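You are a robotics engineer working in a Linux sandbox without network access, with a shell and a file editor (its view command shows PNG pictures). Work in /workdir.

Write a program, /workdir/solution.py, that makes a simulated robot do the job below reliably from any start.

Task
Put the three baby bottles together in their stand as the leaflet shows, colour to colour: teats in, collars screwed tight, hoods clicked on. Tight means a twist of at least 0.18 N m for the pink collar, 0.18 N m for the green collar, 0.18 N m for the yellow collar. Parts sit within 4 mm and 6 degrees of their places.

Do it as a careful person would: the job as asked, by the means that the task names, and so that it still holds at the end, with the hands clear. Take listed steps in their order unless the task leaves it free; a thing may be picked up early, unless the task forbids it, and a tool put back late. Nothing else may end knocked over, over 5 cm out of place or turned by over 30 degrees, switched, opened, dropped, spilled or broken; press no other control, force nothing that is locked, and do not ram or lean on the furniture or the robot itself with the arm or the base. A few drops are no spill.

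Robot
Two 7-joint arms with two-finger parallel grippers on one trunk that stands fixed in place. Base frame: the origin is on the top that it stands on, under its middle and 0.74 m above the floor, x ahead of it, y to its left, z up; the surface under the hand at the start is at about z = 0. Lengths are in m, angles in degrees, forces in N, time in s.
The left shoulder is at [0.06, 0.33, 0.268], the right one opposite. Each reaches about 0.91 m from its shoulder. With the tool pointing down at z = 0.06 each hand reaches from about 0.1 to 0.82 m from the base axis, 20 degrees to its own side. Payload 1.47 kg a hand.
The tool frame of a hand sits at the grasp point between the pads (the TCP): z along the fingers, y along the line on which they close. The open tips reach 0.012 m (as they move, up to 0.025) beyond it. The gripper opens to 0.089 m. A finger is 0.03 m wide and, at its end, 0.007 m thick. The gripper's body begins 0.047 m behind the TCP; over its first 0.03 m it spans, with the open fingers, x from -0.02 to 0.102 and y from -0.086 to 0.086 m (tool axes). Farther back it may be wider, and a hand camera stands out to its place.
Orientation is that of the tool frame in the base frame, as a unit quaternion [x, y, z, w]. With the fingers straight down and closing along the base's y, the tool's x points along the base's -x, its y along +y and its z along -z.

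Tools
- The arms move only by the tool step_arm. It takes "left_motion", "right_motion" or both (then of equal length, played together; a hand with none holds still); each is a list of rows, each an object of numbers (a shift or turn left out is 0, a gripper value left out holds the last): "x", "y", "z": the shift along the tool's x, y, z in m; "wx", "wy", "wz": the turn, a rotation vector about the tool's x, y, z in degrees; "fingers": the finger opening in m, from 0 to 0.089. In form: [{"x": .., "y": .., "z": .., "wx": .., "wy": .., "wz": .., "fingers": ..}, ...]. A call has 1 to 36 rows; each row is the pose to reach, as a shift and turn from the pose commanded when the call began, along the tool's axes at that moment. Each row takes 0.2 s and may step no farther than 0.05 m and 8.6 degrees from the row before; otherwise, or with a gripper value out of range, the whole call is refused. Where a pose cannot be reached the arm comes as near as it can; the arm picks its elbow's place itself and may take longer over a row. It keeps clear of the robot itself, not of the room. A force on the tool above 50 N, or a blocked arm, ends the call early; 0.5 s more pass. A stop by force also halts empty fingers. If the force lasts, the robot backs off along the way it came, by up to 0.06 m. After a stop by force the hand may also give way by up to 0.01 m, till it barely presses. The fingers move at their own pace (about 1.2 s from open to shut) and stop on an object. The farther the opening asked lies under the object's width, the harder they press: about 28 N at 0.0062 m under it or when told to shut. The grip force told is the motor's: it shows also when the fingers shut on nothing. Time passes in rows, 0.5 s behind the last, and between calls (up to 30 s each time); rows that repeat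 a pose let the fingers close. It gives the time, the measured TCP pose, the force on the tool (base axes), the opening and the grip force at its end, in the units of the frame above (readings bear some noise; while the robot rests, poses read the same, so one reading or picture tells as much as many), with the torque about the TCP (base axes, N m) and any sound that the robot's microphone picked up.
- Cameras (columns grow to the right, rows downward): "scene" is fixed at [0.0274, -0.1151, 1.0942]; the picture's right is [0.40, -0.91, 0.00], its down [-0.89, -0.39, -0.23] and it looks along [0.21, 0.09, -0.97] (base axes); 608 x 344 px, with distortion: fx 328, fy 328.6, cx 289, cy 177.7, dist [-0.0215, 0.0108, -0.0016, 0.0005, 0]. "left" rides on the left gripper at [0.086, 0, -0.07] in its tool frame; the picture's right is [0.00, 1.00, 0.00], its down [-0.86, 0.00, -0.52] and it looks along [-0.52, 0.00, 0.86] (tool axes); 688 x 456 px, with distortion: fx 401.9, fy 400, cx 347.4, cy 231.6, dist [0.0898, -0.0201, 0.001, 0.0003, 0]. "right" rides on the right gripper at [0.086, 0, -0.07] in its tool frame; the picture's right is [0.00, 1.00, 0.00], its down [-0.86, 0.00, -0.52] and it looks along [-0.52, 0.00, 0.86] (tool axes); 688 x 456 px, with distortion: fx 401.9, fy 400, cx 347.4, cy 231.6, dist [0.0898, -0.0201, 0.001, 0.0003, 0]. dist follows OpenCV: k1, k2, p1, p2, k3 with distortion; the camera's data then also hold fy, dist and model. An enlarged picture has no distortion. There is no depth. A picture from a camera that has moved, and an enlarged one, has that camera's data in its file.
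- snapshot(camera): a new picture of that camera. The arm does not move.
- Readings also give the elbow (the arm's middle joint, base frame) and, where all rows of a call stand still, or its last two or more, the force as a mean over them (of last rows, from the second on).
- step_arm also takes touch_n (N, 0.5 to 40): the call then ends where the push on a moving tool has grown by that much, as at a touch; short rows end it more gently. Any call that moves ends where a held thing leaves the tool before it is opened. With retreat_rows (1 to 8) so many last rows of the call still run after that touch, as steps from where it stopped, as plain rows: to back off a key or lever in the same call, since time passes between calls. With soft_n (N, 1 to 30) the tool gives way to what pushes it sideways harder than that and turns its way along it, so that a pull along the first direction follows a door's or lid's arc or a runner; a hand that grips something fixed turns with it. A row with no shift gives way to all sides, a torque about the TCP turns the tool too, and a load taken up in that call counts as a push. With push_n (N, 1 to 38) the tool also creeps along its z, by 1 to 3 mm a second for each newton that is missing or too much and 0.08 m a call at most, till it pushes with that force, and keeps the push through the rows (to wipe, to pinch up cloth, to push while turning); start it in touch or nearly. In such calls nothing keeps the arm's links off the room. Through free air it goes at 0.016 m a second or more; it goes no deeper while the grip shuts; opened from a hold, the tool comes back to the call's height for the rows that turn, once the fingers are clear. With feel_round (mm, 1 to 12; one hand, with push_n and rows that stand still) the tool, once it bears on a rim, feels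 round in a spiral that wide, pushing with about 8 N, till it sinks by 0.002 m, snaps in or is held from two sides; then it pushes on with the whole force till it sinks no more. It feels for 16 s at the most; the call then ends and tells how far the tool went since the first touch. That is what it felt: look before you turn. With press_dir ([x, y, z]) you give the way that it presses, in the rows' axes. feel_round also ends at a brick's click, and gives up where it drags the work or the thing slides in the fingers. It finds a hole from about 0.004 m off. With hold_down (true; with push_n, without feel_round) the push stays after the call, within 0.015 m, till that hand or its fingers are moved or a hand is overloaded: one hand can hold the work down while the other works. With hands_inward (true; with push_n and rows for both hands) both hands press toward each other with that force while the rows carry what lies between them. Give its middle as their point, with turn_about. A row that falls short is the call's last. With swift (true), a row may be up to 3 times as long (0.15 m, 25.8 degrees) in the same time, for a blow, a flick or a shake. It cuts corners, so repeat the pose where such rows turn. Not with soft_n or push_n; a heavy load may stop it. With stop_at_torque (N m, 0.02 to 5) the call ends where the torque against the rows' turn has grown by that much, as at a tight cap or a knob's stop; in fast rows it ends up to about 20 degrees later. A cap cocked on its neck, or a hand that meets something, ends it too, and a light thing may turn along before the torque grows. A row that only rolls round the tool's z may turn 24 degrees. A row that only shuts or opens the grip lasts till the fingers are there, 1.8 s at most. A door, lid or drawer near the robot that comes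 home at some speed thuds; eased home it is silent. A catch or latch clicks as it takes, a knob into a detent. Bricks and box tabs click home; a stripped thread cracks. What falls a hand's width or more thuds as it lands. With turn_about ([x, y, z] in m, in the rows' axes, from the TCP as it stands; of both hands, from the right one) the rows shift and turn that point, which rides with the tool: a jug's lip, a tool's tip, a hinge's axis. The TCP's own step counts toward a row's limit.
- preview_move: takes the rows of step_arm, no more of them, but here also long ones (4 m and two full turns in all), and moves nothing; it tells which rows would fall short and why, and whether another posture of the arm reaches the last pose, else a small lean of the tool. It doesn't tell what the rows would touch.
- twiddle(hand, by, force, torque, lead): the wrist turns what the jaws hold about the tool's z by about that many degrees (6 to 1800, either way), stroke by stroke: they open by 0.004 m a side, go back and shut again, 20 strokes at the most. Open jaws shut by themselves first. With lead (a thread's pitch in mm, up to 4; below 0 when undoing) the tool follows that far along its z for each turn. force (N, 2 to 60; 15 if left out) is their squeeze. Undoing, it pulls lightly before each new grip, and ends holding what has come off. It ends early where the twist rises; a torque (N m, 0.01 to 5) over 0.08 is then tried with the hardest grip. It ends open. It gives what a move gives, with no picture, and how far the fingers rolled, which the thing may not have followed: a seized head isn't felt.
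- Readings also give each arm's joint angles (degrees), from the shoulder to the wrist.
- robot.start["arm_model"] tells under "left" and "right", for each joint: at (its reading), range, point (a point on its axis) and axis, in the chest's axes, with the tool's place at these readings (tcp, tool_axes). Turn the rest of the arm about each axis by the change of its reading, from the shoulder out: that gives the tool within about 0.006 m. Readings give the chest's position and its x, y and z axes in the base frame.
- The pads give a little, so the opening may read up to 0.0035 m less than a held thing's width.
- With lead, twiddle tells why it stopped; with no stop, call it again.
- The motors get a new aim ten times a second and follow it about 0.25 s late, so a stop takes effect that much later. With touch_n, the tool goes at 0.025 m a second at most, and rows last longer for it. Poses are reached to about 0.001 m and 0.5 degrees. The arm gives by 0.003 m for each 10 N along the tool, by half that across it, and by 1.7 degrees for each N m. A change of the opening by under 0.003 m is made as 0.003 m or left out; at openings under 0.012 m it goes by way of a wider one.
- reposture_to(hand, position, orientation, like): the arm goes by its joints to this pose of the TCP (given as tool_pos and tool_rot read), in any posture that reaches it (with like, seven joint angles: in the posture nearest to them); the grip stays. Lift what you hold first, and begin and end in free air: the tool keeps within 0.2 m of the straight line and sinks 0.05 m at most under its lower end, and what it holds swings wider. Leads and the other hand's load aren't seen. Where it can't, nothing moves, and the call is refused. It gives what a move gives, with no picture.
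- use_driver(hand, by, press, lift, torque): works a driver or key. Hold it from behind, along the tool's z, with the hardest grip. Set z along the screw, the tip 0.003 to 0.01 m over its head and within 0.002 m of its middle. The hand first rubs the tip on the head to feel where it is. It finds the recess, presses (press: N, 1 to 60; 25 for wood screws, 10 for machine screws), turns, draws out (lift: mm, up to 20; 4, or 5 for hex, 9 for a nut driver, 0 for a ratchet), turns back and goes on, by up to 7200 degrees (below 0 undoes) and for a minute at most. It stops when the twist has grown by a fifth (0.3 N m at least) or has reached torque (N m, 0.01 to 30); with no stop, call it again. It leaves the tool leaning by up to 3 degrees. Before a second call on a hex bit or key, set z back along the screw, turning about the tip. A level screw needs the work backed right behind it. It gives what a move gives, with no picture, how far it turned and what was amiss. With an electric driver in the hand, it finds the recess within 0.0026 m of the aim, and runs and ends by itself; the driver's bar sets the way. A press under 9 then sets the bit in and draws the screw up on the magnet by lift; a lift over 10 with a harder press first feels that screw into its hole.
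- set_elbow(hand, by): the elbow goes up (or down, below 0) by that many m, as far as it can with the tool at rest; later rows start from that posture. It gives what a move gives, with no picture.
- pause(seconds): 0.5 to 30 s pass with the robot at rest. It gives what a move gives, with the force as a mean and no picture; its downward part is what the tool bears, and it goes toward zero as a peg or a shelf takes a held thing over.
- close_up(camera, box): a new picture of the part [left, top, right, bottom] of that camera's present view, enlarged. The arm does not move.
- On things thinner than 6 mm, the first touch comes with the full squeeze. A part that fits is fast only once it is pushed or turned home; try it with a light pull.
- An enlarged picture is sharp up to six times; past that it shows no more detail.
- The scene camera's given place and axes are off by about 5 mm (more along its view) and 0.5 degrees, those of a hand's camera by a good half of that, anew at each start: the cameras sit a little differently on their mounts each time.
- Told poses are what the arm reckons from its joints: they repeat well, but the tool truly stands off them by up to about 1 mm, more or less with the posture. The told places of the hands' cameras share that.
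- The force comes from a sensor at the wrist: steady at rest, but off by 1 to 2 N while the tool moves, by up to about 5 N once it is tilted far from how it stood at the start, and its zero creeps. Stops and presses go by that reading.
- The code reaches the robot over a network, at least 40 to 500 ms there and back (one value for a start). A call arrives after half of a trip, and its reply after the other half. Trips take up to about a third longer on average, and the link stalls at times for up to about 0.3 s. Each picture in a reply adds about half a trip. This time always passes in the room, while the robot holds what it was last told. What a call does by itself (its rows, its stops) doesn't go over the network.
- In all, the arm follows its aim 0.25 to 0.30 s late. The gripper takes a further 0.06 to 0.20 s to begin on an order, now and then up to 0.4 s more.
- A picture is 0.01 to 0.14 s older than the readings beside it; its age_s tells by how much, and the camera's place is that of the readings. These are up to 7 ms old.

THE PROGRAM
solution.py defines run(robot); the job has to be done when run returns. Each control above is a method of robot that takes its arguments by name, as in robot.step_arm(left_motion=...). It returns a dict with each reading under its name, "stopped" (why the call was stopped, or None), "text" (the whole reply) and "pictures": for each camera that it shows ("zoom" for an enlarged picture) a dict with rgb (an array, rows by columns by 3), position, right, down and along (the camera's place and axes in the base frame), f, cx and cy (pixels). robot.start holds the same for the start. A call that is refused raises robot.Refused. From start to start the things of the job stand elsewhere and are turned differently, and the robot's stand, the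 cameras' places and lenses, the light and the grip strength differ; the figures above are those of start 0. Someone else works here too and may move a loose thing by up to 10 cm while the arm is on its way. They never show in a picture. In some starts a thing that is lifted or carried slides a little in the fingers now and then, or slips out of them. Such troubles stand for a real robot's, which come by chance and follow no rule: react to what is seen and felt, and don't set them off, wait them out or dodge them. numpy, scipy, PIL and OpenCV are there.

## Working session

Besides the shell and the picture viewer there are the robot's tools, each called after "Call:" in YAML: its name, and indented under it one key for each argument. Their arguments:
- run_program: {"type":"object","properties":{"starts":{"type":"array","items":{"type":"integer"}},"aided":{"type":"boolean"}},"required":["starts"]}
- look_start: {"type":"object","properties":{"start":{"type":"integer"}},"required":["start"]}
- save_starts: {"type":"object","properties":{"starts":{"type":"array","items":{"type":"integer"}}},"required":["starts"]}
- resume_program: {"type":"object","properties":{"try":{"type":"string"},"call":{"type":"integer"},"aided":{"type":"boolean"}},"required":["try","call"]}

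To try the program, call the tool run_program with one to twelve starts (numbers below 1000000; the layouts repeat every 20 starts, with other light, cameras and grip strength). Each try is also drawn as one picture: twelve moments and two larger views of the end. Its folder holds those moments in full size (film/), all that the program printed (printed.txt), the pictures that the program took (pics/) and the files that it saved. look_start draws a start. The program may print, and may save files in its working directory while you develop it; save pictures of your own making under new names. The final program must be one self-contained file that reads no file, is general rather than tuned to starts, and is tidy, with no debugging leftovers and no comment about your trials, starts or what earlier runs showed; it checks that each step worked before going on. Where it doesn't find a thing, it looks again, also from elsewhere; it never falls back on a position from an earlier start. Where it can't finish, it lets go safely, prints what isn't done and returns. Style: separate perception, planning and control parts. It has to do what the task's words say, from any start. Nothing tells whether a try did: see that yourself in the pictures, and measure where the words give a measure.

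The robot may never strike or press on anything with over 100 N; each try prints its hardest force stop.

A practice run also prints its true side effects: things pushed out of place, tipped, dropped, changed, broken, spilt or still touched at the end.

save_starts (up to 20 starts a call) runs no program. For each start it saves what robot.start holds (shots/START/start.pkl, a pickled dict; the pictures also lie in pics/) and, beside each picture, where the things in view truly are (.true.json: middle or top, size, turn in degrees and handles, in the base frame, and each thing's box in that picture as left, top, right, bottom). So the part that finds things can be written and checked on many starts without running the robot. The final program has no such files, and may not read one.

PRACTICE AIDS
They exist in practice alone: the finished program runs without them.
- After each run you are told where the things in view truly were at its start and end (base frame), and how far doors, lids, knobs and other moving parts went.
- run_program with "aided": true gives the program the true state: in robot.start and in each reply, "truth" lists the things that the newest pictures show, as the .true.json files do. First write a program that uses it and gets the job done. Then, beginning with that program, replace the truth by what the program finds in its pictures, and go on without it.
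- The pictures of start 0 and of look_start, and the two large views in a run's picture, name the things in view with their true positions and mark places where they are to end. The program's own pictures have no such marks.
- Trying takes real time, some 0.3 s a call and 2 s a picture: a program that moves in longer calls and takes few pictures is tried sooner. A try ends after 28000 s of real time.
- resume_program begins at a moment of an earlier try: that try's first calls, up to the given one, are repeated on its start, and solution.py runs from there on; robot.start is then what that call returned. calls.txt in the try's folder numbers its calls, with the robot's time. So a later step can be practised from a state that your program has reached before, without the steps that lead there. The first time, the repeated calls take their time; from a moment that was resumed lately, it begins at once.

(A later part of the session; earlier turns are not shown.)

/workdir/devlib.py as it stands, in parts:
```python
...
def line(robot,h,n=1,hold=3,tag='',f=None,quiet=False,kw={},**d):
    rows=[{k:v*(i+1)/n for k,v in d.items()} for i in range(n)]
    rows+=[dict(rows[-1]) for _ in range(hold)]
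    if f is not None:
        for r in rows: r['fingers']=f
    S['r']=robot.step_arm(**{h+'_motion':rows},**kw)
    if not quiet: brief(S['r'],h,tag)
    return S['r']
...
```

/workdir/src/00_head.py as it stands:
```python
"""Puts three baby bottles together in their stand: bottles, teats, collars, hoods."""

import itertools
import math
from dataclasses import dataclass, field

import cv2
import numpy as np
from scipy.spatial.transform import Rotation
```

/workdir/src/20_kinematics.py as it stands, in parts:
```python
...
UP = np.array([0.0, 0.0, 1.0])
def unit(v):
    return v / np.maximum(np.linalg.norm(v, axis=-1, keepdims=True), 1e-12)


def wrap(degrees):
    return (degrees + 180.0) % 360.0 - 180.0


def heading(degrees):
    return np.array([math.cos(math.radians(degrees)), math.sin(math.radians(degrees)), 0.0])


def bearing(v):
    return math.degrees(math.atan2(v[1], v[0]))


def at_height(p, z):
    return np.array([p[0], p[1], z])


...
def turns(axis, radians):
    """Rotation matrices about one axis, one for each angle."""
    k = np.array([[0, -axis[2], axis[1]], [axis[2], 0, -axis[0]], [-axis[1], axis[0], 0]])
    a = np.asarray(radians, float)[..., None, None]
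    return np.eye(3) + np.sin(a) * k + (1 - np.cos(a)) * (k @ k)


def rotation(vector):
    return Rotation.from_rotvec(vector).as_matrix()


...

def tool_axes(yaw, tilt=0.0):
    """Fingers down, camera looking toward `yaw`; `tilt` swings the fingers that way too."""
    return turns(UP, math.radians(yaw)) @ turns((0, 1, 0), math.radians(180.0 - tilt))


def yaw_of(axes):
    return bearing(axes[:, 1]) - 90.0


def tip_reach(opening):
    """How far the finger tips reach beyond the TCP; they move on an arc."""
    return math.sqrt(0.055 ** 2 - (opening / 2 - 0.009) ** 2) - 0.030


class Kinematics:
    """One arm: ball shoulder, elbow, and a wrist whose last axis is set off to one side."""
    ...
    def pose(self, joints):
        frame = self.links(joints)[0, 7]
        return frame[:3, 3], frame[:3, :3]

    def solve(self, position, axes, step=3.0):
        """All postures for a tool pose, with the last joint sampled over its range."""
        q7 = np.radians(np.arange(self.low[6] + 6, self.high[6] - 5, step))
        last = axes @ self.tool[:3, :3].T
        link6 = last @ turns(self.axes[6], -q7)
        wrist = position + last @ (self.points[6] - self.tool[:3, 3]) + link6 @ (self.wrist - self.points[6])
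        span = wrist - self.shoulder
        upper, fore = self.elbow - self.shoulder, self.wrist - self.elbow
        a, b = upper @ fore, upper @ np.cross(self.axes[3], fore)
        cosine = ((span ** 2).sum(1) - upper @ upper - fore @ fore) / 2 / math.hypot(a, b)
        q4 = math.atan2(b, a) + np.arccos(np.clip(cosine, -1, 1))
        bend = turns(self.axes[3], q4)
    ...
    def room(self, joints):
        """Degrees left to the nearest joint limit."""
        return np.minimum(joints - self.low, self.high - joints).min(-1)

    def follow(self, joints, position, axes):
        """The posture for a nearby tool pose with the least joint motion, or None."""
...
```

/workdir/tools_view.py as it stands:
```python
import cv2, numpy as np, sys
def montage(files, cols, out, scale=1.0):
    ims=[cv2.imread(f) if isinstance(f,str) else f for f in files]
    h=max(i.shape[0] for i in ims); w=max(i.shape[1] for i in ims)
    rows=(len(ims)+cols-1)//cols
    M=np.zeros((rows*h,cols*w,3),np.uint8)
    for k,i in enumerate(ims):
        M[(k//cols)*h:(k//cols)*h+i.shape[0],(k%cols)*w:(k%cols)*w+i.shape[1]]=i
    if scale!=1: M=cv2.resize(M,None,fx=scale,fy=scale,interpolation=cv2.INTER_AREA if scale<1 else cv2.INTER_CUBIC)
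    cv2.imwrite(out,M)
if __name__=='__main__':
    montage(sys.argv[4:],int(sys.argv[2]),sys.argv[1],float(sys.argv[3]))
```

View /workdir/tmp/m.png

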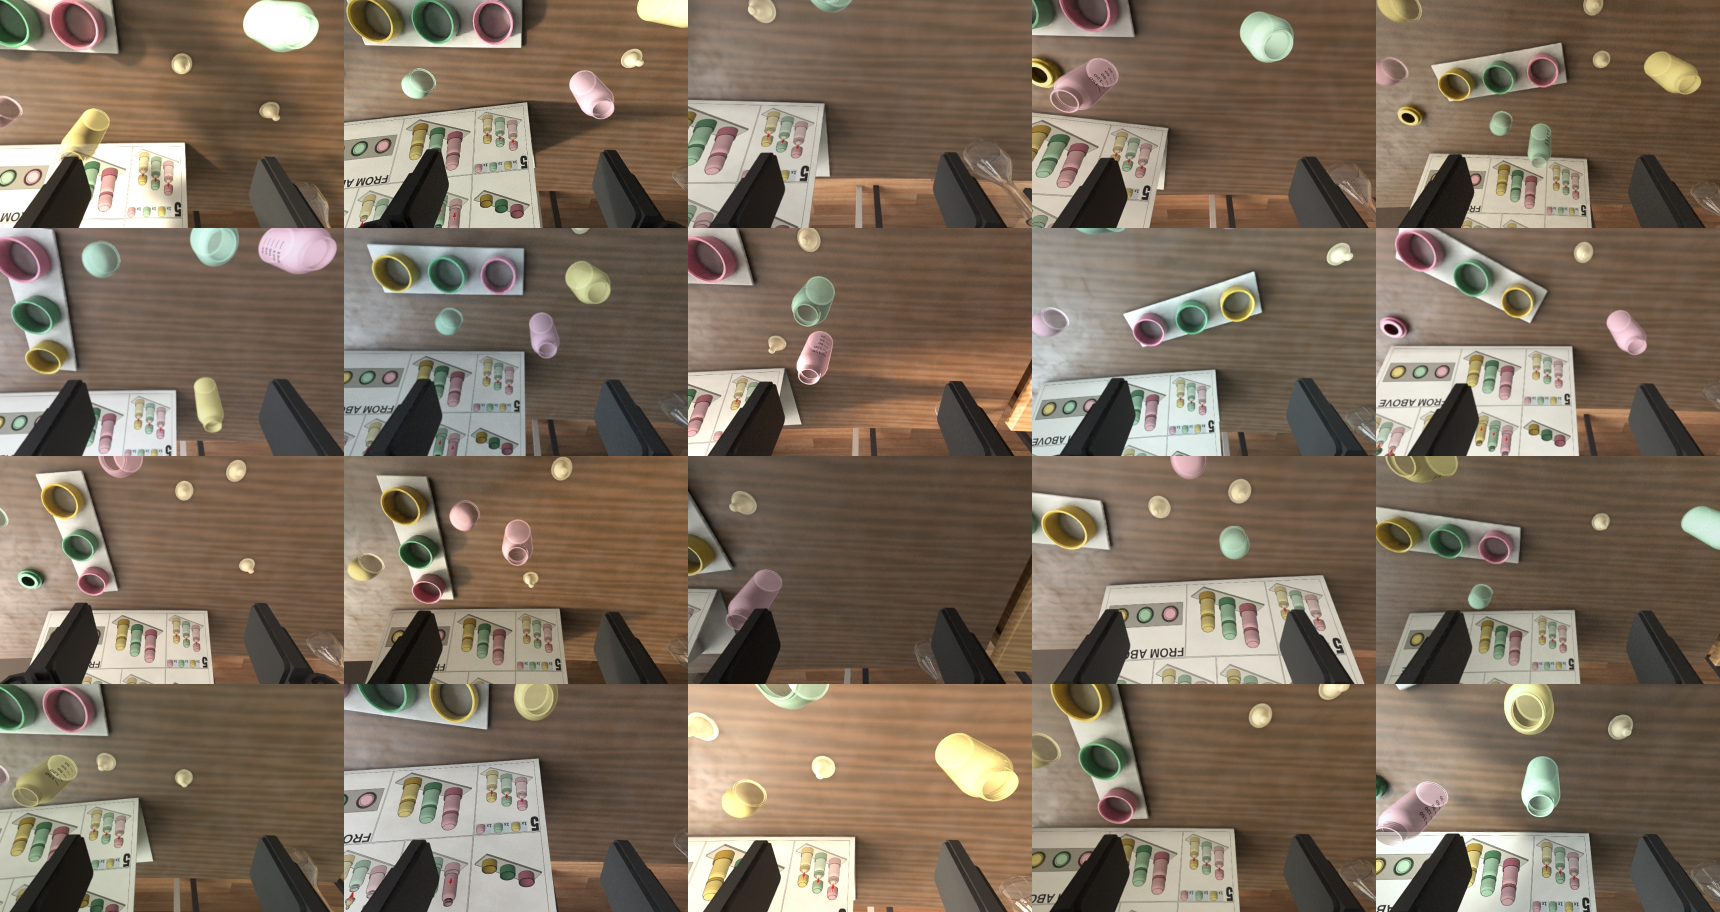

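```bash
cd /workdir; python3 - <<'E'
import pickle,json,glob,numpy as np
exec(open('src/00_head.py').read()+open('src/20_kinematics.py').read())
np.set_printoptions(precision=4,suppress=True)
st=pickle.load(open('shots/0/start.pkl','rb'))
print(st.keys())
for h in('left','right'):
    K=Kinematics(st['arm_model'][h],np.array(st['chest position']))
    print(K.points,K.axes,K.tool,K.low,K.high,sep='\n')
L={}
for s in range(20):
    T={}
    for f in glob.glob(f'shots/{s}/pics/*.true.json'):
        for t in json.load(open(f))['things']: T[(t['name'],tuple(t['centre']))]=t
    L[s]=list(T.values())
    print(s,[(t['name'][:5],t['centre'][:2],t['yaw']) for t in L[s] if t['name'] in('leaflet','bud vase','bottle stand')])
pickle.dump(L,open('tmp/layouts.pkl','wb'))
E
python3 tools_view.py tmp/m.png 3 1 shots/{2,7,12,13,16,19}/pics/000_scene.png
```

```text
dict_keys(['stopped', 'text', 'time', 'left_tool_pos', 'left_tool_rot', 'left_contact_force', 'left_ft_torque', 'left_opening', 'left_finger_force', 'left_joint angles', 'left_elbow', 'right_tool_pos', 'right_tool_rot', 'right_contact_force', 'right_ft_torque', 'right_opening', 'right_finger_force', 'right_joint angles', 'right_elbow', 'chest position', 'chest axes', 'pictures', 'arm_model'])
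[[ 0.0601  0.33    0.268 ]
 [ 0.0601  0.33    0.268 ]
 [ 0.0601  0.33    0.561 ]
 [ 0.1126  0.33    0.561 ]
 [ 0.0351  0.33    0.9034]
 [ 0.0351  0.33    0.9034]
 [-0.0409  0.33    1.0004]]
[[ 0.      0.     -1.    ]
 [-0.      1.      0.    ]
 [-0.0001 -0.     -1.    ]
 [ 0.      1.     -0.    ]
 [-0.0001 -0.     -1.    ]
 [-0.      1.     -0.0001]
 [-0.0001 -0.     -1.    ]]
[[-1.     -0.0001  0.0001 -0.0409]
 [ 0.0001 -1.      0.      0.33  ]
 [ 0.0001  0.      1.      1.1502]
 [ 0.      0.      0.      1.    ]]
[-175. -116. -175.   -3. -175.  -95. -175.]
[175. 118. 175. 181. 175. 178. 175.]
[[ 0.0601 -0.33    0.268 ]
 [ 0.0601 -0.33    0.268 ]
 [ 0.0602 -0.33    0.561 ]
 [ 0.1127 -0.3301  0.561 ]
 [ 0.0351 -0.3301  0.9034]
 [ 0.0351 -0.3301  0.9034]
 [-0.041  -0.3301  1.0004]]
[[ 0.      0.      1.    ]
 [-0.      1.      0.    ]
 [ 0.0001 -0.      1.    ]
 [-0.      1.      0.0001]
 [ 0.     -0.      1.    ]
 [-0.0001  1.      0.    ]
 [ 0.0001 -0.      1.    ]]
[[-1.      0.0001  0.0001 -0.041 ]
 [-0.0001 -1.     -0.     -0.3301]
 [ 0.0001 -0.      1.      1.1502]
 [ 0.      0.      0.      1.    ]]
[-175. -116. -175.   -3. -175.  -95. -175.]
[175. 118. 175. 181. 175. 178. 175.]
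0 [('bottl', [0.382, -0.042], -91.0), ('leafl', [0.711, -0.004], -89.0)]
1 [('bottl', [0.413, -0.158], -90.0), ('leafl', [0.688, -0.206], -82.0)]
2 [('bottl', [0.37, 0.158], -27.0), ('leafl', [0.635, 0.161], -92.0), ('bud v', [0.66, 0.69], -90.0)]
3 [('bottl', [0.365, 0.131], -90.0), ('leafl', [0.646, 0.077], -99.0)]
4 [('bottl', [0.403, 0.089], -80.0), ('leafl', [0.732, 0.078], -93.0)]
5 [('bottl', [0.444, 0.024], -8.0)]
6 [('bottl', [0.37, 0.0], -90.0), ('leafl', [0.646, -0.07], -90.0)]
7 [('bottl', [0.408, 0.152], -91.0), ('leafl', [0.739, 0.094], -88.0)]
8 [('bottl', [0.458, 0.05], 108.0), ('leafl', [0.72, -0.102], -85.0)]
9 [('bottl', [0.463, -0.09], 61.0), ('leafl', [0.722, -0.105], -90.0)]
10 [('bottl', [0.459, 0.079], -174.0), ('leafl', [0.753, 0.154], -90.0)]
11 [('bottl', [0.478, -0.144], -180.0), ('leafl', [0.742, -0.052], -89.0)]
12 [('bottl', [0.409, 0.18], 8.0), ('leafl', [0.67, -0.017], -92.0), ('bud v', [0.76, 0.64], -90.0)]
13 [('bottl', [0.474, -0.312], 85.0), ('leafl', [0.692, 0.007], -87.0)]
14 [('bottl', [0.428, -0.033], -98.0), ('leafl', [0.728, 0.023], -89.0)]
15 [('bottl', [0.37, 0.1], -90.0), ('leafl', [0.656, 0.076], -84.0)]
16 [('bottl', [0.368, -0.018], 83.0), ('leafl', [0.588, -0.003], -85.0)]
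17 [('bottl', [0.362, -0.271], -167.0), ('leafl', [0.718, -0.16], -91.0)]
18 [('bottl', [0.474, -0.029], -178.0), ('leafl', [0.73, -0.015], -91.0)]
19 [('bottl', [0.219, -0.01], -160.0), ('leafl', [0.699, 0.06], -91.0)]
```

View /workdir/tmp/m.png

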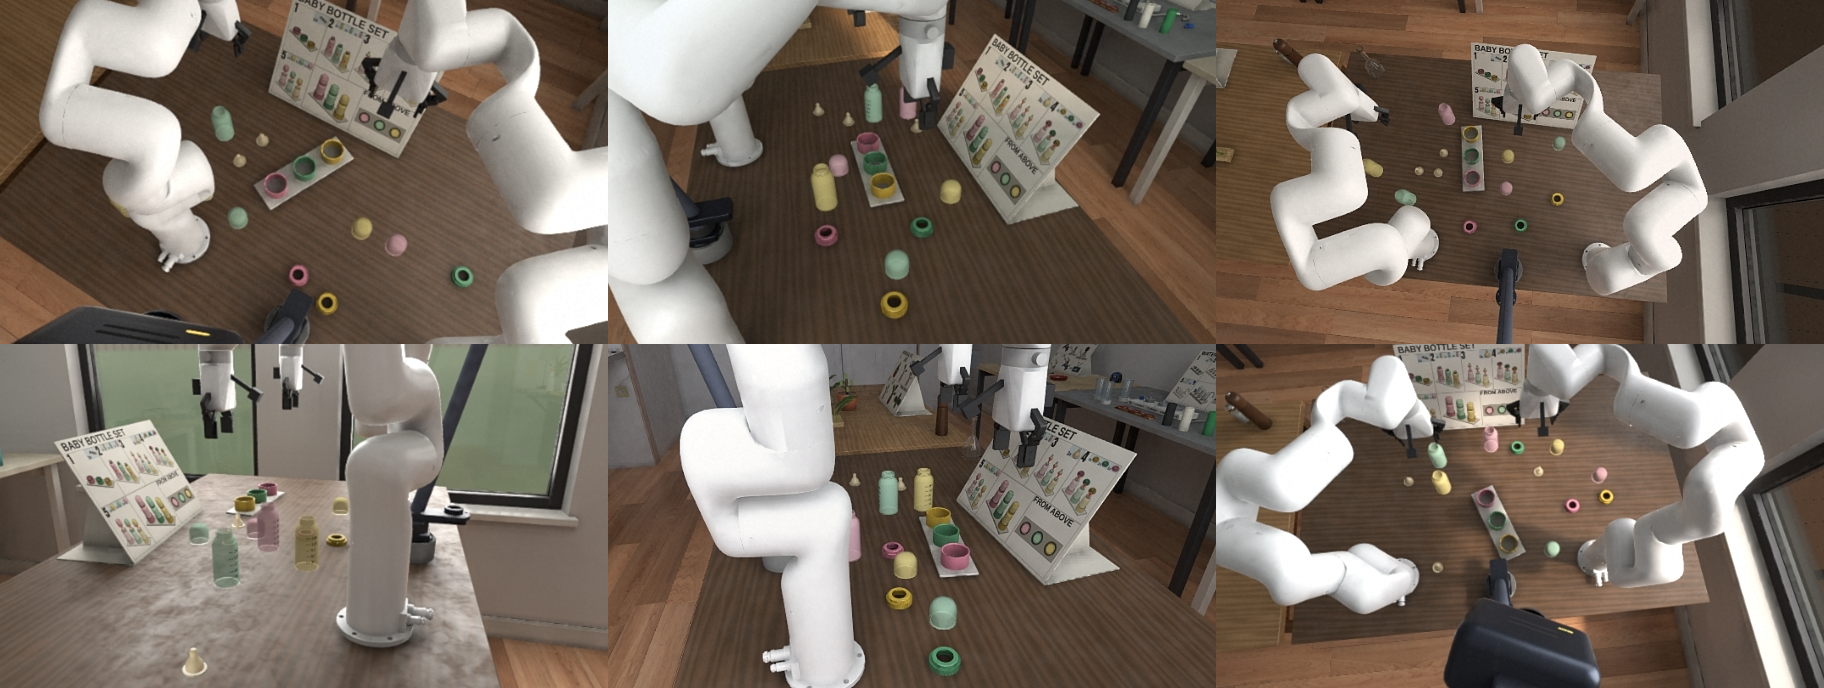

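```bash
cd /workdir; cat > tools_ortho.py <<'E'
import cv2,json,numpy as np,sys
def load(png):
    c=json.load(open(png[:-4]+'.json')); c['rgb']=cv2.imread(png); return c
def proj(c,P):
    d=np.asarray(P,float)-c['position']; z=d@np.array(c['along']); x=d@np.array(c['right'])/z; y=d@np.array(c['down'])/z
    k1,k2,p1,p2,k3=c.get('dist',[0]*5); r=x*x+y*y; f=1+k1*r+k2*r*r
    u=c['cx']+c['f']*(x*f+2*p1*x*y+p2*(r+2*x*x)); v=c['cy']+c.get('fy',c['f'])*(y*f+p1*(r+2*y*y)+2*p2*x*y)
    return np.stack([np.where((z>0)&(r<2),u,-9),v],-1)
def ortho(c,z=0,res=.003):
    X,Y=np.meshgrid(np.arange(1.0,-.3,-res),np.arange(1.1,-1.1,-res),indexing='ij')
    uv=proj(c,np.stack([X,Y,0*X+z],-1)).astype(np.float32)
    o=cv2.remap(c['rgb'],uv[...,0],uv[...,1],cv2.INTER_LINEAR)
    for y in np.arange(-1,1.01,.2): cv2.putText(o,'%.1f'%y,(int((1.1-y)/res)-10,12),0,.4,(0,255,255)); cv2.line(o,(int((1.1-y)/res),15),(int((1.1-y)/res),900),(0,160,160),1)
    for x in np.arange(-.2,1,.2): cv2.putText(o,'%.1f'%x,(0,int((1-x)/res)),0,.4,(0,255,255))
    return o
E
python3 - <<'E'
from tools_ortho import *
from tools_view import montage
montage([ortho(load(f'shots/{s}/pics/000_scene.png')) for s in (12,19,2,0)],2,'tmp/m.png')
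E
```

```text
(no output)
```

View /workdir/tmp/m.png

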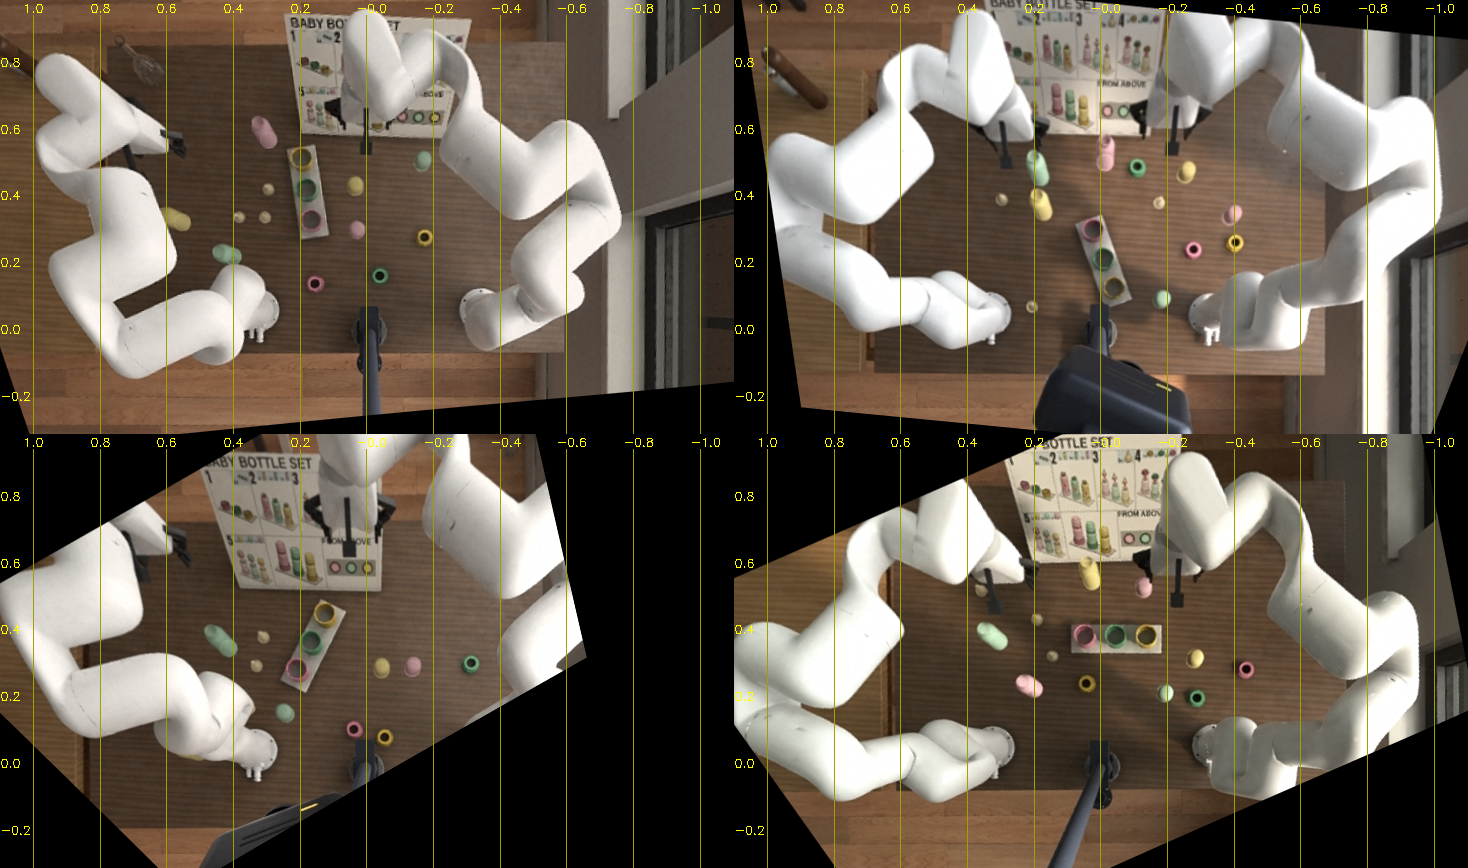

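```bash
cd /workdir; python3 - <<'E'
import re
s=open('src/20_kinematics.py').read()
s=s.replace('''        """All postures for a tool pose, with the last joint sampled over its range."""
        q7 = np.radians(np.arange(self.low[6] + 6, self.high[6] - 5, step))
''','''        """All postures for a tool pose; the last joint is sampled, starting where the arm lies in one plane."""
        in_plane = (bearing(position - self.shoulder) + 180.0 - yaw_of(axes)) * np.sign(self.axes[6, 2])
        q7 = np.radians(wrap(in_plane + np.arange(0.0, 360.0, step)))
''')
s=s.replace('''def tool_axes(yaw''','''def frame_at(position, axes=np.eye(3)):
    frame = np.eye(4)
    frame[:3, :3], frame[:3, 3] = axes, position
    return frame


def axes_along(z):
    """Some right-handed axes whose third is `z`."""
    x = unit(np.cross((0.0, 1.0, 0.0) if abs(z[1]) < 0.9 else (1.0, 0.0, 0.0), z))
    return np.stack([x, np.cross(z, x), z], 1)


def tool_axes(yaw''')
open('src/20_kinematics.py','w').write(s)
E
cat > src/30_world.py <<'E'

# ----------------------------------------------------------------------------
# The things of the job
# ----------------------------------------------------------------------------

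COLOURS = ("pink", "green", "yellow")
ORDER = ("bottle", "teat", "collar", "hood")


@dataclass(frozen=True)
class Shape:
    """A turned part. Heights count from its foot, but `seat` and `entry` from the table."""
    pieces: tuple          # convex pieces, each a row of (radius, height)
    width: float = 0.0     # between the pads
    grip: float = 0.0      # how low the pads reach
    squeeze: float = 0.0   # the opening asked for to hold it
    seat: float = 0.0      # its foot when it has been set in its place
    entry: float = 0.0     # its foot when it first meets what is there

    @property
    def radius(self):
        return max(r for piece in self.pieces for r, _ in piece)

    @property
    def height(self):
        return max(h for piece in self.pieces for _, h in piece)


SHAPES = {
    "bottle": Shape((((0.026, 0.0), (0.026, 0.083), (0.017, 0.099)), ((0.016, 0.099), (0.016, 0.112))),
                    width=0.051, grip=0.057, seat=0.008, entry=0.040),
    "teat": Shape((((0.017, 0.004), (0.017, 0.0065)), ((0.013, 0.0), (0.013, 0.012), (0.0055, 0.025)),
                   ((0.0055, 0.025), (0.0055, 0.034), (0.003, 0.038))),
                  width=0.025, grip=0.008, squeeze=0.021, seat=0.116, entry=0.120),
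    "collar": Shape((((0.025, 0.0), (0.025, 0.0095)), ((0.021, 0.0095), (0.021, 0.017))),
                    width=0.050, grip=0.002, seat=0.113, entry=0.154),
    "hood": Shape((((0.024, 0.0), (0.024, 0.030), (0.020, 0.040), (0.012, 0.045)),),
                  width=0.049, grip=0.012, seat=0.120, entry=0.154),
    "cup": Shape((((0.032, 0.006), (0.032, 0.040)),)),
}
CUP_SPACING = 0.090
PLATE = np.array([0.270, 0.084, 0.006])
LEAFLET = np.array([0.420, 0.193, 0.265])
THREAD_PITCH = 0.003
SCREWED_DOWN = 0.1085
TWIST_NEEDED = 0.18


@dataclass(eq=False)
class Part:
    kind: str
    colour: str
    foot: np.ndarray
    axis: np.ndarray = field(default_factory=UP.copy)

    @property
    def shape(self):
        return SHAPES[self.kind]

    @property
    def middle(self):
        return self.foot + self.axis * self.shape.height / 2

    @property
    def upright(self):
        return self.axis[2] > 0.95

    def moved(self, frame):
        return Part(self.kind, self.colour, frame[:3, :3] @ self.foot + frame[:3, 3], frame[:3, :3] @ self.axis)

    def __str__(self):
        return "teat" if self.kind == "teat" else f"{self.colour} {self.kind}"


@dataclass
class World:
    """What is known of the table."""
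    cups: dict = field(default_factory=dict)
    stacks: dict = field(default_factory=lambda: {colour: [] for colour in COLOURS})
    loose: list = field(default_factory=list)
    leaflet: np.ndarray = None    # a frame in the middle of its front foot, x pointing behind it

    def parts(self):
        return [*self.cups.values(), *itertools.chain(*self.stacks.values()), *self.loose]

    def stand(self):
        """A frame in the middle of the stand, x along its row of cups."""
        feet = np.array([cup.foot for cup in self.cups.values()])
        row = max((a - b for a in feet for b in feet), key=np.linalg.norm)
        return frame_at(feet.mean(0), turns(UP, math.radians(bearing(row))))

    def seat(self, kind, colour):
        """Where the foot of that part belongs."""
        below = self.stacks[colour][-1] if self.stacks[colour] else self.cups[colour]
        return at_height(below.foot, SHAPES[kind].seat)

E
cat > src/50_planning.py <<'E'

# ----------------------------------------------------------------------------
# Planning
# ----------------------------------------------------------------------------

SIDES = ("left", "right")
HOVER = 0.09
TIGHT_MARGIN = 0.003
EASY_MARGIN = 0.015


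@dataclass
class Solid:
    """A box, or a cylinder about its z, with edges rounded off by `skin`."""
    frame: np.ndarray
    half: tuple
    skin: float = 0.0
    cylinder: bool = False

    @staticmethod
    def box(x, y, z):
        low, high = np.array([x, y, z]).T
        return Solid(frame_at((low + high) / 2), np.abs(high - low) / 2)

    @staticmethod
    def rod(a, b, radius):
        a, b = np.array(a, float), np.array(b, float)
        return Solid(frame_at((a + b) / 2, axes_along(unit(b - a))), (0, 0, np.linalg.norm(b - a) / 2), radius)

    @staticmethod
    def around(part):
        solids = []
        for piece in part.shape.pieces:
            radii, heights = np.array(piece).T
            middle = part.foot + part.axis * (heights.max() + heights.min()) / 2
            half = (radii.max(), radii.max(), np.ptp(heights) / 2)
            solids.append(Solid(frame_at(middle, axes_along(part.axis)), half, cylinder=True))
        return solids

    def moved(self, frame):
        return Solid(frame @ self.frame, self.half, self.skin, self.cylinder)

    def distance(self, points):
        local = np.abs((points - self.frame[:3, 3]) @ self.frame[:3, :3])
        if self.cylinder:
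            local[..., 0], local[..., 1] = np.hypot(local[..., 0], local[..., 1]), 0.0
        outside = local - self.half
        return np.linalg.norm(np.maximum(outside, 0), axis=-1) + np.minimum(outside.max(-1), 0) - self.skin

    def balls(self):
        """Rows of (x, y, z, radius) that stand for this solid when it moves."""
        if self.cylinder:
            r, _, h = self.half
            points = np.array([r * heading(a) + z * UP for a in range(0, 360, 30) for z in (-h, 0, h)])
        else:
            spacing = max(0.016, self.skin / 2)
            grid = [np.linspace(-h, h, math.ceil(2 * h / spacing) + 1) for h in self.half]
            points = np.array(list(itertools.product(*grid)))
            points = points[(np.abs(points) >= np.array(self.half) - 1e-9).sum(1) >= 2]
        return np.c_[points @ self.frame[:3, :3].T + self.frame[:3, 3], np.full(len(points), self.skin)]


def hand_solids(opening):
    """Fingers, gripper, camera and last link, in the tool frame."""
    tip, pad = tip_reach(opening), opening / 2
    solids = [Solid.box((-0.020, 0.020), (-0.052, 0.052), (-0.077, -0.047)),
              Solid.box((-0.038, 0.038), (-0.050, 0.050), (-0.150, -0.077)),
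              Solid.box((-0.058, -0.038), (-0.020, 0.020), (-0.117, -0.080)),
              Solid.box((0.075, 0.105), (-0.013, 0.013), (-0.098, -0.064)),
              Solid.rod((0.085, 0, -0.088), (0.033, 0, -0.122), 0.008),
              Solid.rod((0, -0.01, -0.170), (0, 0.02, -0.170), 0.038),
              Solid.rod((0, 0, -0.170), (0, 0, -0.255), 0.043)]
    for s in (1, -1):
        solids += [Solid.box((-0.015, 0.015), (s * pad, s * (pad + 0.007)), (tip - 0.012, tip)),
                   Solid.box((-0.015, 0.015), (s * pad, s * (pad + 0.013)), (tip - 0.070, tip - 0.012)),
                   Solid.box((-0.012, 0.012), (s * 0.05, s * (0.054 + 0.38 * opening)), (-0.090, -0.047))]
    return solids


@functools.lru_cache(maxsize=None)
def hand_balls(opening):
    return np.concatenate([solid.balls() for solid in hand_solids(opening)])


def link_solids(arm):
    """Pairs of (link, solid on the straight arm) from the shoulder to the wrist."""
    y = np.array([0.0, 1.0, 0.0])
    return [(0, Solid.rod(arm.shoulder - 0.05 * y, arm.shoulder + 0.05 * y, 0.055)),
            (2, Solid.rod(arm.shoulder + 0.05 * UP, arm.points[2], 0.070)),
            (3, Solid.rod(arm.elbow - 0.055 * y, arm.elbow + 0.055 * y, 0.055)),
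            (3, Solid.rod(at_height(arm.wrist, arm.elbow[2] + 0.05), arm.wrist - 0.08 * UP, 0.062)),
            (4, Solid.rod(arm.wrist - 0.045 * y, arm.wrist + 0.045 * y, 0.048)),
            (5, Solid.rod(arm.wrist, at_height(arm.points[6], arm.wrist[2]), 0.046))]


def carry(balls, frames):
    """The balls as moved by each of the frames."""
    points = np.einsum("nab,pb->npa", frames[:, :3, :3], balls[:, :3]) + frames[:, None, :3, 3]
    return np.concatenate([points, np.broadcast_to(balls[:, 3:], (*points.shape[:2], 1))], 2)


def clearance(balls, solids):
    """For each set of balls, the least gap to the solids; gaps over 6 cm are not told apart."""
    gaps = np.minimum((balls[..., 2] - balls[..., 3]).min(1) + EASY_MARGIN, 0.06)
    reach = balls[..., 3].max() + 0.06
    low, high = balls[..., :3].min((0, 1)) - reach, balls[..., :3].max((0, 1)) + reach
    for solid in solids:
        extent = np.abs(solid.frame[:3, :3]) @ solid.half + solid.skin
        if np.all(solid.frame[:3, 3] + extent > low) and np.all(solid.frame[:3, 3] - extent < high):
            gaps = np.minimum(gaps, (solid.distance(balls[..., :3]) - balls[..., 3]).min(1))
    return gaps


@dataclass
class Visit:
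    """A tool pose that an arm reaches by coming straight down from the posture `above`."""
    side: str
    pose: np.ndarray
    above: np.ndarray
    joints: np.ndarray
    cost: float


class Planner:
    """Chooses arms, tool poses, postures and routes that keep clear of all that is known."""

    def __init__(self, start, world):
        self.world = world
        chest = np.array(start["chest position"])
        self.arms = {side: Kinematics(start["arm_model"][side], chest) for side in SIDES}
        self.link_balls = {side: [(link, solid.balls()) for link, solid in link_solids(arm) if link >= 3]
                           for side, arm in self.arms.items()}
        self.homes = {side: self.upright_posture(side, 30.0, 0.30, 0.38) for side in SIDES}

    def upright_posture(self, side, outward, radius, height, tilt=0.0):
        """A plain posture, given by the hand's place around the arm's own base."""
        azimuth = outward if side == "left" else -outward
        position = at_height(self.arms[side].shoulder + radius * heading(azimuth), height)
        return self.postures(side, frame_at(position, tool_axes(azimuth + 180.0, tilt)))[0][0]

    def postures(self, side, pose):
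        """The postures for a tool pose and how strained each is, the easiest first."""
        arm = self.arms[side]
        found = arm.solve(pose[:3, 3], pose[:3, :3], 2.0)
        near_limit = np.maximum(14.0 - np.minimum(found - arm.low, arm.high - found), 0.0) / 10.0
        strain = (np.abs(found[:, 2]) / 90 + np.abs(found[:, 4]) / 180 + (found[:, 6] / 250) ** 2
                  + (found[:, 0] / 130) ** 4 + (near_limit ** 2).sum(1))
        order = np.argsort(strain)
        return found[order], strain[order]

    def arm_solids(self, side, joints, opening):
        frames = self.arms[side].links(joints)[0]
        return ([solid.moved(frames[link]) for link, solid in link_solids(self.arms[side])]
                + [solid.moved(frames[7]) for solid in hand_solids(opening)])

    def obstacles(self, side, other_joints=None, other_opening=0.089, without=()):
        """All that this arm must keep clear of; the other arm is at home unless told."""
        other = opposite(side)
        solids = self.arm_solids(other, self.homes[other] if other_joints is None else other_joints, other_opening)
        solids += [Solid.rod((0, 0, 0), (0, 0, 0.07), 0.055), Solid.box((-0.1, 0.07), (-0.03, 0.03), (0.0, 0.13)),
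                   Solid.rod((0, 0, 0.1), (-0.1, 0, 1.0), 0.045)]
        for arm in self.arms.values():
            solids += [Solid.rod(at_height(arm.shoulder, 0.0), arm.shoulder, 0.052),
                       Solid(frame_at(at_height(arm.shoulder, 0.0)), (0.064, 0.064, 0.014), cylinder=True)]
        parts = self.world.parts()
        for part in parts:
            if part not in without:
                solids += Solid.around(part)
        if self.world.cups:
            solids.append(Solid(self.world.stand(), PLATE * (0.5, 0.5, 1.0)))
        if self.world.leaflet is not None:
            width, depth, height = LEAFLET
            slope = frame_at((0, 0, 0), turns((0, 1, 0), math.atan2(depth, height)))
            board = Solid.box((-0.005, 0.1), (-width / 2 - 0.01, width / 2 + 0.01), (0, math.hypot(depth, height)))
            solids.append(board.moved(self.world.leaflet @ slope))
        for s in (1, -1):
            wall = max([0.48] + [s * part.foot[1] for part in parts]) + 0.17
            solids.append(Solid.box((-1, 2), (s * wall, s * 2.0), (0, 2)))
        return solids

    @staticmethod
    def tool_balls(opening, held):
        balls = hand_balls(round(opening, 3))
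        return np.concatenate([balls] + [solid.balls() for solid in Solid.around(held)]) if held else balls

    def gaps(self, side, joints, opening, held, solids):
        frames = self.arms[side].links(joints)
        gaps = clearance(carry(self.tool_balls(opening, held), frames[:, 7]), solids)
        links = np.concatenate([carry(balls, frames[:, link]) for link, balls in self.link_balls[side]], 1)
        return np.minimum(gaps, clearance(links, solids))

    @staticmethod
    def crowding(gap):
        return (np.maximum(0.025 - gap, 0.0) / 0.015) ** 2

    def visit(self, side, poses, costs, opening, solids, rise=HOVER):
        """The best of these tool poses that the arm reaches from above, or None."""
        arm, poses = self.arms[side], np.array(poses)
        heights = np.linspace(0.0, rise, 4)
        balls = self.tool_balls(opening, None)
        gaps = np.min([clearance(carry(balls, frame_at(h * UP) @ poses), solids) for h in heights[:3]], 0)
        costs = np.array(costs) + self.crowding(gaps)
        best = None
        for k in np.argsort(costs):
            if gaps[k] < TIGHT_MARGIN or (best and costs[k] >= best.cost):
                continue
            found, strain = self.postures(side, poses[k])
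            for joints, effort in list(zip(found, strain))[:16:3]:
                if best and costs[k] + effort >= best.cost:
                    break
                path = [joints]
                for h in heights[1:]:
                    if path[-1] is not None:
                        path.append(arm.follow(path[-1], poses[k][:3, 3] + h * UP, poses[k][:3, :3]))
                if path[-1] is None:
                    continue
                gap = self.gaps(side, np.array(path), opening, None, solids).min()
                cost = costs[k] + effort + self.crowding(gap) - self.crowding(gaps[k])
                if gap >= TIGHT_MARGIN and (not best or cost < best.cost):
                    best = Visit(side, poses[k], path[-1], joints, cost)
        return best

    def grasp(self, side, part, tilt):
        """How to take an upright part, the fingers leaning by `tilt`."""
        shape = part.shape
        pad = np.array([0.009 * np.sign(tilt), 0.0, tip_reach(shape.width)])
        touched = part.foot + (shape.grip + 0.006 * abs(math.sin(math.radians(tilt)))) * UP
        poses = [frame_at(touched - axes @ pad, axes) for axes in (tool_axes(y, tilt) for y in range(0, 360, 10))]
        return self.visit(side, poses, np.zeros(len(poses)), jaws_for(part), self.obstacles(side, without=[part]))

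    def placing(self, side, held, foot, without=()):
        """How to stand the held part (given in the tool frame) with its foot there."""
        poses = [upright_pose(held, foot, yaw) for yaw in range(0, 360, 10)]
        return self.visit(side, poses, np.zeros(len(poses)), jaws_for(held), self.obstacles(side, without=without))

    def transfer(self, part, foot, without=()):
        """The best grasp from which the same arm can stand the part with its foot there, or None."""
        best, least = None, math.inf
        for tilt in (0, -12, 12, -24, 24, -36, 36):
            for side in SIDES:
                cost = abs(tilt) / 8.0
                grasp = self.grasp(side, part, tilt) if cost < least else None
                if grasp and cost + grasp.cost < least:
                    place = self.placing(side, part.moved(np.linalg.inv(grasp.pose)), foot, [part, *without])
                    if place and cost + grasp.cost + place.cost < least:
                        best, least = grasp, cost + grasp.cost + place.cost
        return best

    def screwing(self, colour):
        """One hand around the bottle and one on its collar: both visits and the stroke, or None."""
        stack = self.world.stacks[colour]
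        axis = at_height(stack[0].foot, 0.0)
        options = []
        for side in SIDES:
            solids = self.obstacles(side, without=stack)
            for slope, first in itertools.product((10, 16, 22), range(0, 360, 30)):
                turned = [tool_axes(yaw, slope - 90.0) for yaw in range(first, first + 30, 10)]
                poses = [frame_at(axis + 0.077 * UP - 0.011 * axes[:, 2], axes) for axes in turned]
                holder = self.visit(side, poses, [slope / 20.0] * len(poses), HOLDER_OPENING, solids, rise=0.11)
                if holder:
                    options.append(holder)
        best, least = None, math.inf
        for holder in sorted(options, key=lambda option: option.cost):
            if holder.cost >= least:
                break
            turner, stroke = self.turning(holder, stack)
            if turner and holder.cost + turner.cost + 60.0 / stroke < least:
                best, least = (holder, turner, stroke), holder.cost + turner.cost + 60.0 / stroke
        return best

    def turning(self, holder, stack):
        """Where the free hand begins its strokes on the collar and how many degrees they span."""
        side, collar = opposite(holder.side), stack[-1]
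        opening = collar.shape.width + 0.010
        solids = self.obstacles(side, holder.joints, SHAPES["bottle"].width, without=stack)
        position = at_height(collar.foot, SCREWED_DOWN + collar.shape.grip + tip_reach(collar.shape.width))
        best = (None, 0)
        for lead in (50, 40, 30, 20, 10):
            yaw = yaw_of(holder.pose[:3, :3]) + lead
            visit = self.visit(side, [frame_at(position, tool_axes(yaw))], [0.0], opening, solids)
            joints, stroke = visit and visit.joints, 0
            while visit and stroke < lead + 50:
                joints = self.arms[side].follow(joints, position, tool_axes(yaw - stroke - 10))
                if (joints is None or self.arms[side].room(joints) < 3.0
                        or self.gaps(side, joints, opening, None, solids)[0] < TIGHT_MARGIN):
                    break
                stroke += 10
            if stroke >= max(20, best[1] + 1):
                best = (visit, stroke)
        return best

    def raised(self, side, joints, rise):
        position, axes = self.arms[side].pose(joints)
        for h in np.linspace(0.0, rise, 4)[1:]:
            if joints is not None:
                joints = self.arms[side].follow(joints, position + h * UP, axes)
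        return joints

    def route(self, side, start, goal, opening, held, solids):
        """Postures to pass through, each joined to the next by plain joint motion, or None."""
        def ends(joints):
            lifted = (self.raised(side, joints, rise) for rise in (0.05, 0.11, 0.18))
            return [[]] + [[posture] for posture in lifted if posture is not None]

        known = {}

        def gap(a, b):
            key = (a.tobytes(), b.tobytes())
            if key not in known:
                steps = np.linspace(a, b, 2 + int(np.abs(b - a).max() / 3.0))
                known[key] = self.gaps(side, steps, opening, held, solids).min()
            return known[key]

        detours = [[]] + [[self.upright_posture(side, outward, radius, 0.42)]
                          for outward in (-45, 0) for radius in (0.28, 0.42)]
        routes = [[start, *up, *detour, *down, goal]
                  for detour in detours for up in ends(start) for down in ends(goal)]
        routes.sort(key=lambda route: np.abs(np.diff(route, axis=0)).max(1).sum() + 15.0 * len(route))
        limit = min(gap(start, start), gap(goal, goal)) - 0.002
        for margin in (0.035, EASY_MARGIN, TIGHT_MARGIN):
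            for route in routes:
                legs = list(zip(route, route[1:]))
                near_ends = [0, len(legs) - 1] if len(legs) > 2 else range(len(legs))
                if all(gap(*leg) >= (min(margin, limit) if k in near_ends else margin) for k, leg in enumerate(legs)):
                    return route[1:]
        return None


HOLDER_OPENING = 0.068


def opposite(side):
    return "right" if side == "left" else "left"


def jaws_for(part):
    """The opening with which the fingers come to a part and leave it."""
    return round(2 * part.shape.radius + 0.014, 3)


def upright_pose(held, foot, yaw):
    """The tool pose that stands the held part upright with its foot there."""
    axes = tool_axes(yaw, math.degrees(math.atan2(-held.axis[0], -held.axis[2])))
    axes = rotation(np.cross(axes @ held.axis, UP)) @ axes
    return frame_at(foot - axes @ held.foot, axes)

E
sed -i 's/^import itertools/import functools\nimport itertools/' src/00_head.py
cat > t_plan.py <<'E'
import pickle,time,sys
for f in('00_head','20_kinematics','30_world','50_planning'): exec(open(f'src/{f}.py').read())
np.set_printoptions(precision=3,suppress=True,linewidth=200)
L=pickle.load(open('tmp/layouts.pkl','rb'))
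st=pickle.load(open('shots/0/start.pkl','rb'))
def world_of(T):
    w=World()
    for t in T:
        n=t['name']; c=np.array([*t['centre'][:2],0.])
        if n=='bottle stand':
            for k,col in enumerate(COLOURS): w.cups[col]=Part('cup',col,c+(k-1)*.09*heading(t['yaw']))
        elif n=='leaflet':
            a=t['yaw']+90; w.leaflet=frame_at(c-.0965*heading(a),turns(UP,math.radians(a)))
        elif n=='teat': w.loose.append(Part('teat','beige',c))
        elif n!='bud vase': w.loose.append(Part(n.split()[-1],n.split()[0],c))
    if w.leaflet is None: w.leaflet=frame_at([.64,0,0])
    return w
if __name__=='__main__':
  for s in map(int,sys.argv[1:]):
    w=world_of(L[s]); P=Planner(st,w); out=[]; t0=time.time()
    for kind in ORDER:
        for col in COLOURS:
            c=[p for p in w.loose if p.kind==kind and (kind=='teat' or p.colour==col)]
            foot=w.seat(kind,col)
            if c:
                p=c[0]; g=P.transfer(p,foot,w.stacks[col])
                if g is None: out.append(f'NONE {p} {p.foot[:2]}')
                else:
                    tilt=math.degrees(math.acos(min(1,-g.pose[2,2])))
                    if tilt>1 or g.cost>2: out.append(f'{p} {p.foot[:2]} {g.side[0]} tilt {tilt:.0f} cost {g.cost:.1f}')
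                w.loose.remove(p)
            w.stacks[col].append(Part(kind,col,foot))
            if kind=='collar':
                r=P.screwing(col)
                if r is None: out.append(f'NOSCREW {col}')
                else:
                    h,t,k=r; out.append(f'{col[0]}:{h.side[0]} yaw {yaw_of(h.pose[:3,:3]):.0f} slope {math.degrees(math.asin(-h.pose[2,2])):.0f} c {h.cost:.1f}+{t.cost:.1f} st {k}')
    print(s,'%.0fs'%(time.time()-t0),'; '.join(out),flush=True)
E
python3 - <<'E'
exec(open('t_plan.py').read().split("if __name__")[0])
P=Planner(st,World())
print(P.homes)
for t in (-20,20):
    R=tool_axes(30,t); held=Part('hood','x',np.zeros(3)).moved(np.linalg.inv(frame_at([0,0,.03],R)))
    print(np.abs(upright_pose(held,np.zeros(3),30)-frame_at([0,0,.03],R)).max(), R[:,2], (R@[.009*np.sign(t),0,0])[2])
print(P.postures('left',frame_at([.4,.1,.1],tool_axes(70)))[0][:2],P.postures('right',frame_at([.4,.1,.1],tool_axes(170)))[0][:2])
E
```

```text
{'left': array([-29.984, -33.258,  -0.015, 121.998,  -0.008,  91.251,   0.   ]), 'right': array([-30.013, -33.265,   0.009, 122.003,   0.008,  91.254,   0.   ])}
5.551115123125783e-17 [-0.296 -0.171 -0.94 ] -0.0030781812899310177
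2.7755575615628914e-17 [ 0.296  0.171 -0.94 ] -0.00307818128993102
[[ 33.754   0.617   0.326 139.601  -0.008  39.773 -75.915]
 [-36.035   1.822  70.073 139.59   -2.679  39.811 -73.915]] [[ 51.701  23.363  -0.026 108.219   0.008  48.411  61.675]
 [ 46.659  23.462   5.518 108.205  -2.937  48.461  63.675]]
```

```bash
cd /workdir; export OMP_NUM_THREADS=1 OPENBLAS_NUM_THREADS=1; (python3 t_plan.py $(seq 0 9) > tmp/a.txt 2>&1 &  python3 t_plan.py $(seq 10 19) > tmp/b.txt 2>&1; wait); cat tmp/a.txt tmp/b.txt
```

```text
0 17s p:r yaw -250 slope 10 c 1.3+1.7 st 100; g:l yaw -170 slope 10 c 2.5+1.6 st 100; y:r yaw -40 slope 10 c 1.2+1.8 st 60
1 11s p:l yaw -230 slope 10 c 1.4+1.6 st 100; NOSCREW green; y:r yaw -40 slope 10 c 1.2+1.8 st 60
2 13s pink collar [0.119 0.037] r tilt 12 cost 1.8; p:l yaw 60 slope 10 c 1.8+1.6 st 60; g:l yaw 50 slope 10 c 2.2+1.5 st 60; yellow collar [ 0.096 -0.053] l tilt 24 cost 0.6; y:l yaw -130 slope 10 c 2.4+0.6 st 90
3 13s teat [0.058 0.227] l tilt 12 cost 3.2; p:l yaw -240 slope 16 c 1.5+2.2 st 100; g:l yaw -180 slope 16 c 1.6+2.1 st 100; y:r yaw -60 slope 10 c 1.7+1.7 st 70
4 12s p:l yaw 30 slope 10 c 1.2+2.0 st 70; g:r yaw -160 slope 10 c 1.6+1.8 st 100; y:l yaw -180 slope 10 c 1.7+1.6 st 100
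5 13s p:r yaw -210 slope 10 c 1.5+1.7 st 100; g:l yaw -90 slope 10 c 1.5+1.7 st 100; y:r yaw -70 slope 10 c 1.4+1.5 st 80
6 13s p:l yaw 30 slope 10 c 1.2+1.5 st 70; g:r yaw -190 slope 16 c 2.7+2.2 st 100; y:r yaw -130 slope 10 c 1.3+2.0 st 100
7 12s p:l yaw -230 slope 16 c 1.3+2.2 st 100; NOSCREW green; y:l yaw -130 slope 10 c 1.4+1.6 st 100
8 14s p:r yaw -70 slope 10 c 1.4+1.3 st 70; g:l yaw -170 slope 10 c 1.6+1.6 st 100; y:l yaw 40 slope 10 c 1.2+1.4 st 60
9 12s p:r yaw -70 slope 10 c 1.3+1.4 st 60; g:l yaw -210 slope 10 c 1.3+1.6 st 100; y:r yaw -250 slope 10 c 1.2+1.6 st 100; yellow hood [ 0.172 -0.281] r tilt 0 cost 2.2
10 14s p:r yaw -70 slope 10 c 1.4+1.5 st 90; g:l yaw -260 slope 10 c 1.7+1.7 st 100; y:l yaw -230 slope 10 c 1.3+1.7 st 100
11 14s p:l yaw 80 slope 10 c 1.7+1.7 st 100; g:r yaw -100 slope 10 c 2.3+1.2 st 90; y:l yaw -220 slope 10 c 1.4+1.6 st 100
12 11s p:r yaw -70 slope 10 c 2.3+1.3 st 80; g:l yaw -260 slope 10 c 1.9+1.7 st 90; y:l yaw 90 slope 10 c 1.6+1.7 st 80
13 13s teat [0.297 0.514] l tilt 36 cost 0.0; p:l yaw -200 slope 10 c 3.0+1.6 st 100; g:l yaw -190 slope 10 c 1.8+1.6 st 100; y:l yaw -220 slope 10 c 1.5+1.6 st 100
14 13s p:r yaw -240 slope 10 c 1.3+1.6 st 100; g:l yaw -190 slope 10 c 1.8+1.6 st 100; y:r yaw -70 slope 10 c 1.3+1.3 st 60
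15 13s p:l yaw 40 slope 10 c 1.2+1.6 st 70; g:l yaw -180 slope 10 c 2.3+1.6 st 100; y:l yaw -150 slope 10 c 2.1+1.6 st 100
16 13s p:r yaw -70 slope 10 c 1.5+1.5 st 60; g:r yaw -200 slope 10 c 2.7+1.7 st 100; y:l yaw -230 slope 10 c 1.3+1.7 st 100
17 14s p:l yaw -250 slope 10 c 1.4+1.6 st 100; g:l yaw 90 slope 10 c 2.0+1.6 st 100; y:r yaw -100 slope 16 c 1.8+2.1 st 70
18 13s green bottle [0.143 0.243] l tilt 0 cost 2.3; p:r yaw -80 slope 10 c 1.5+1.4 st 90; g:r yaw -260 slope 10 c 1.5+1.6 st 100; y:r yaw -240 slope 10 c 1.3+1.7 st 100
19 11s p:l yaw 0 slope 10 c 1.2+1.0 st 90; g:r yaw -70 slope 10 c 2.5+1.7 st 60; y:r yaw -60 slope 10 c 2.4+1.0 st 30
```

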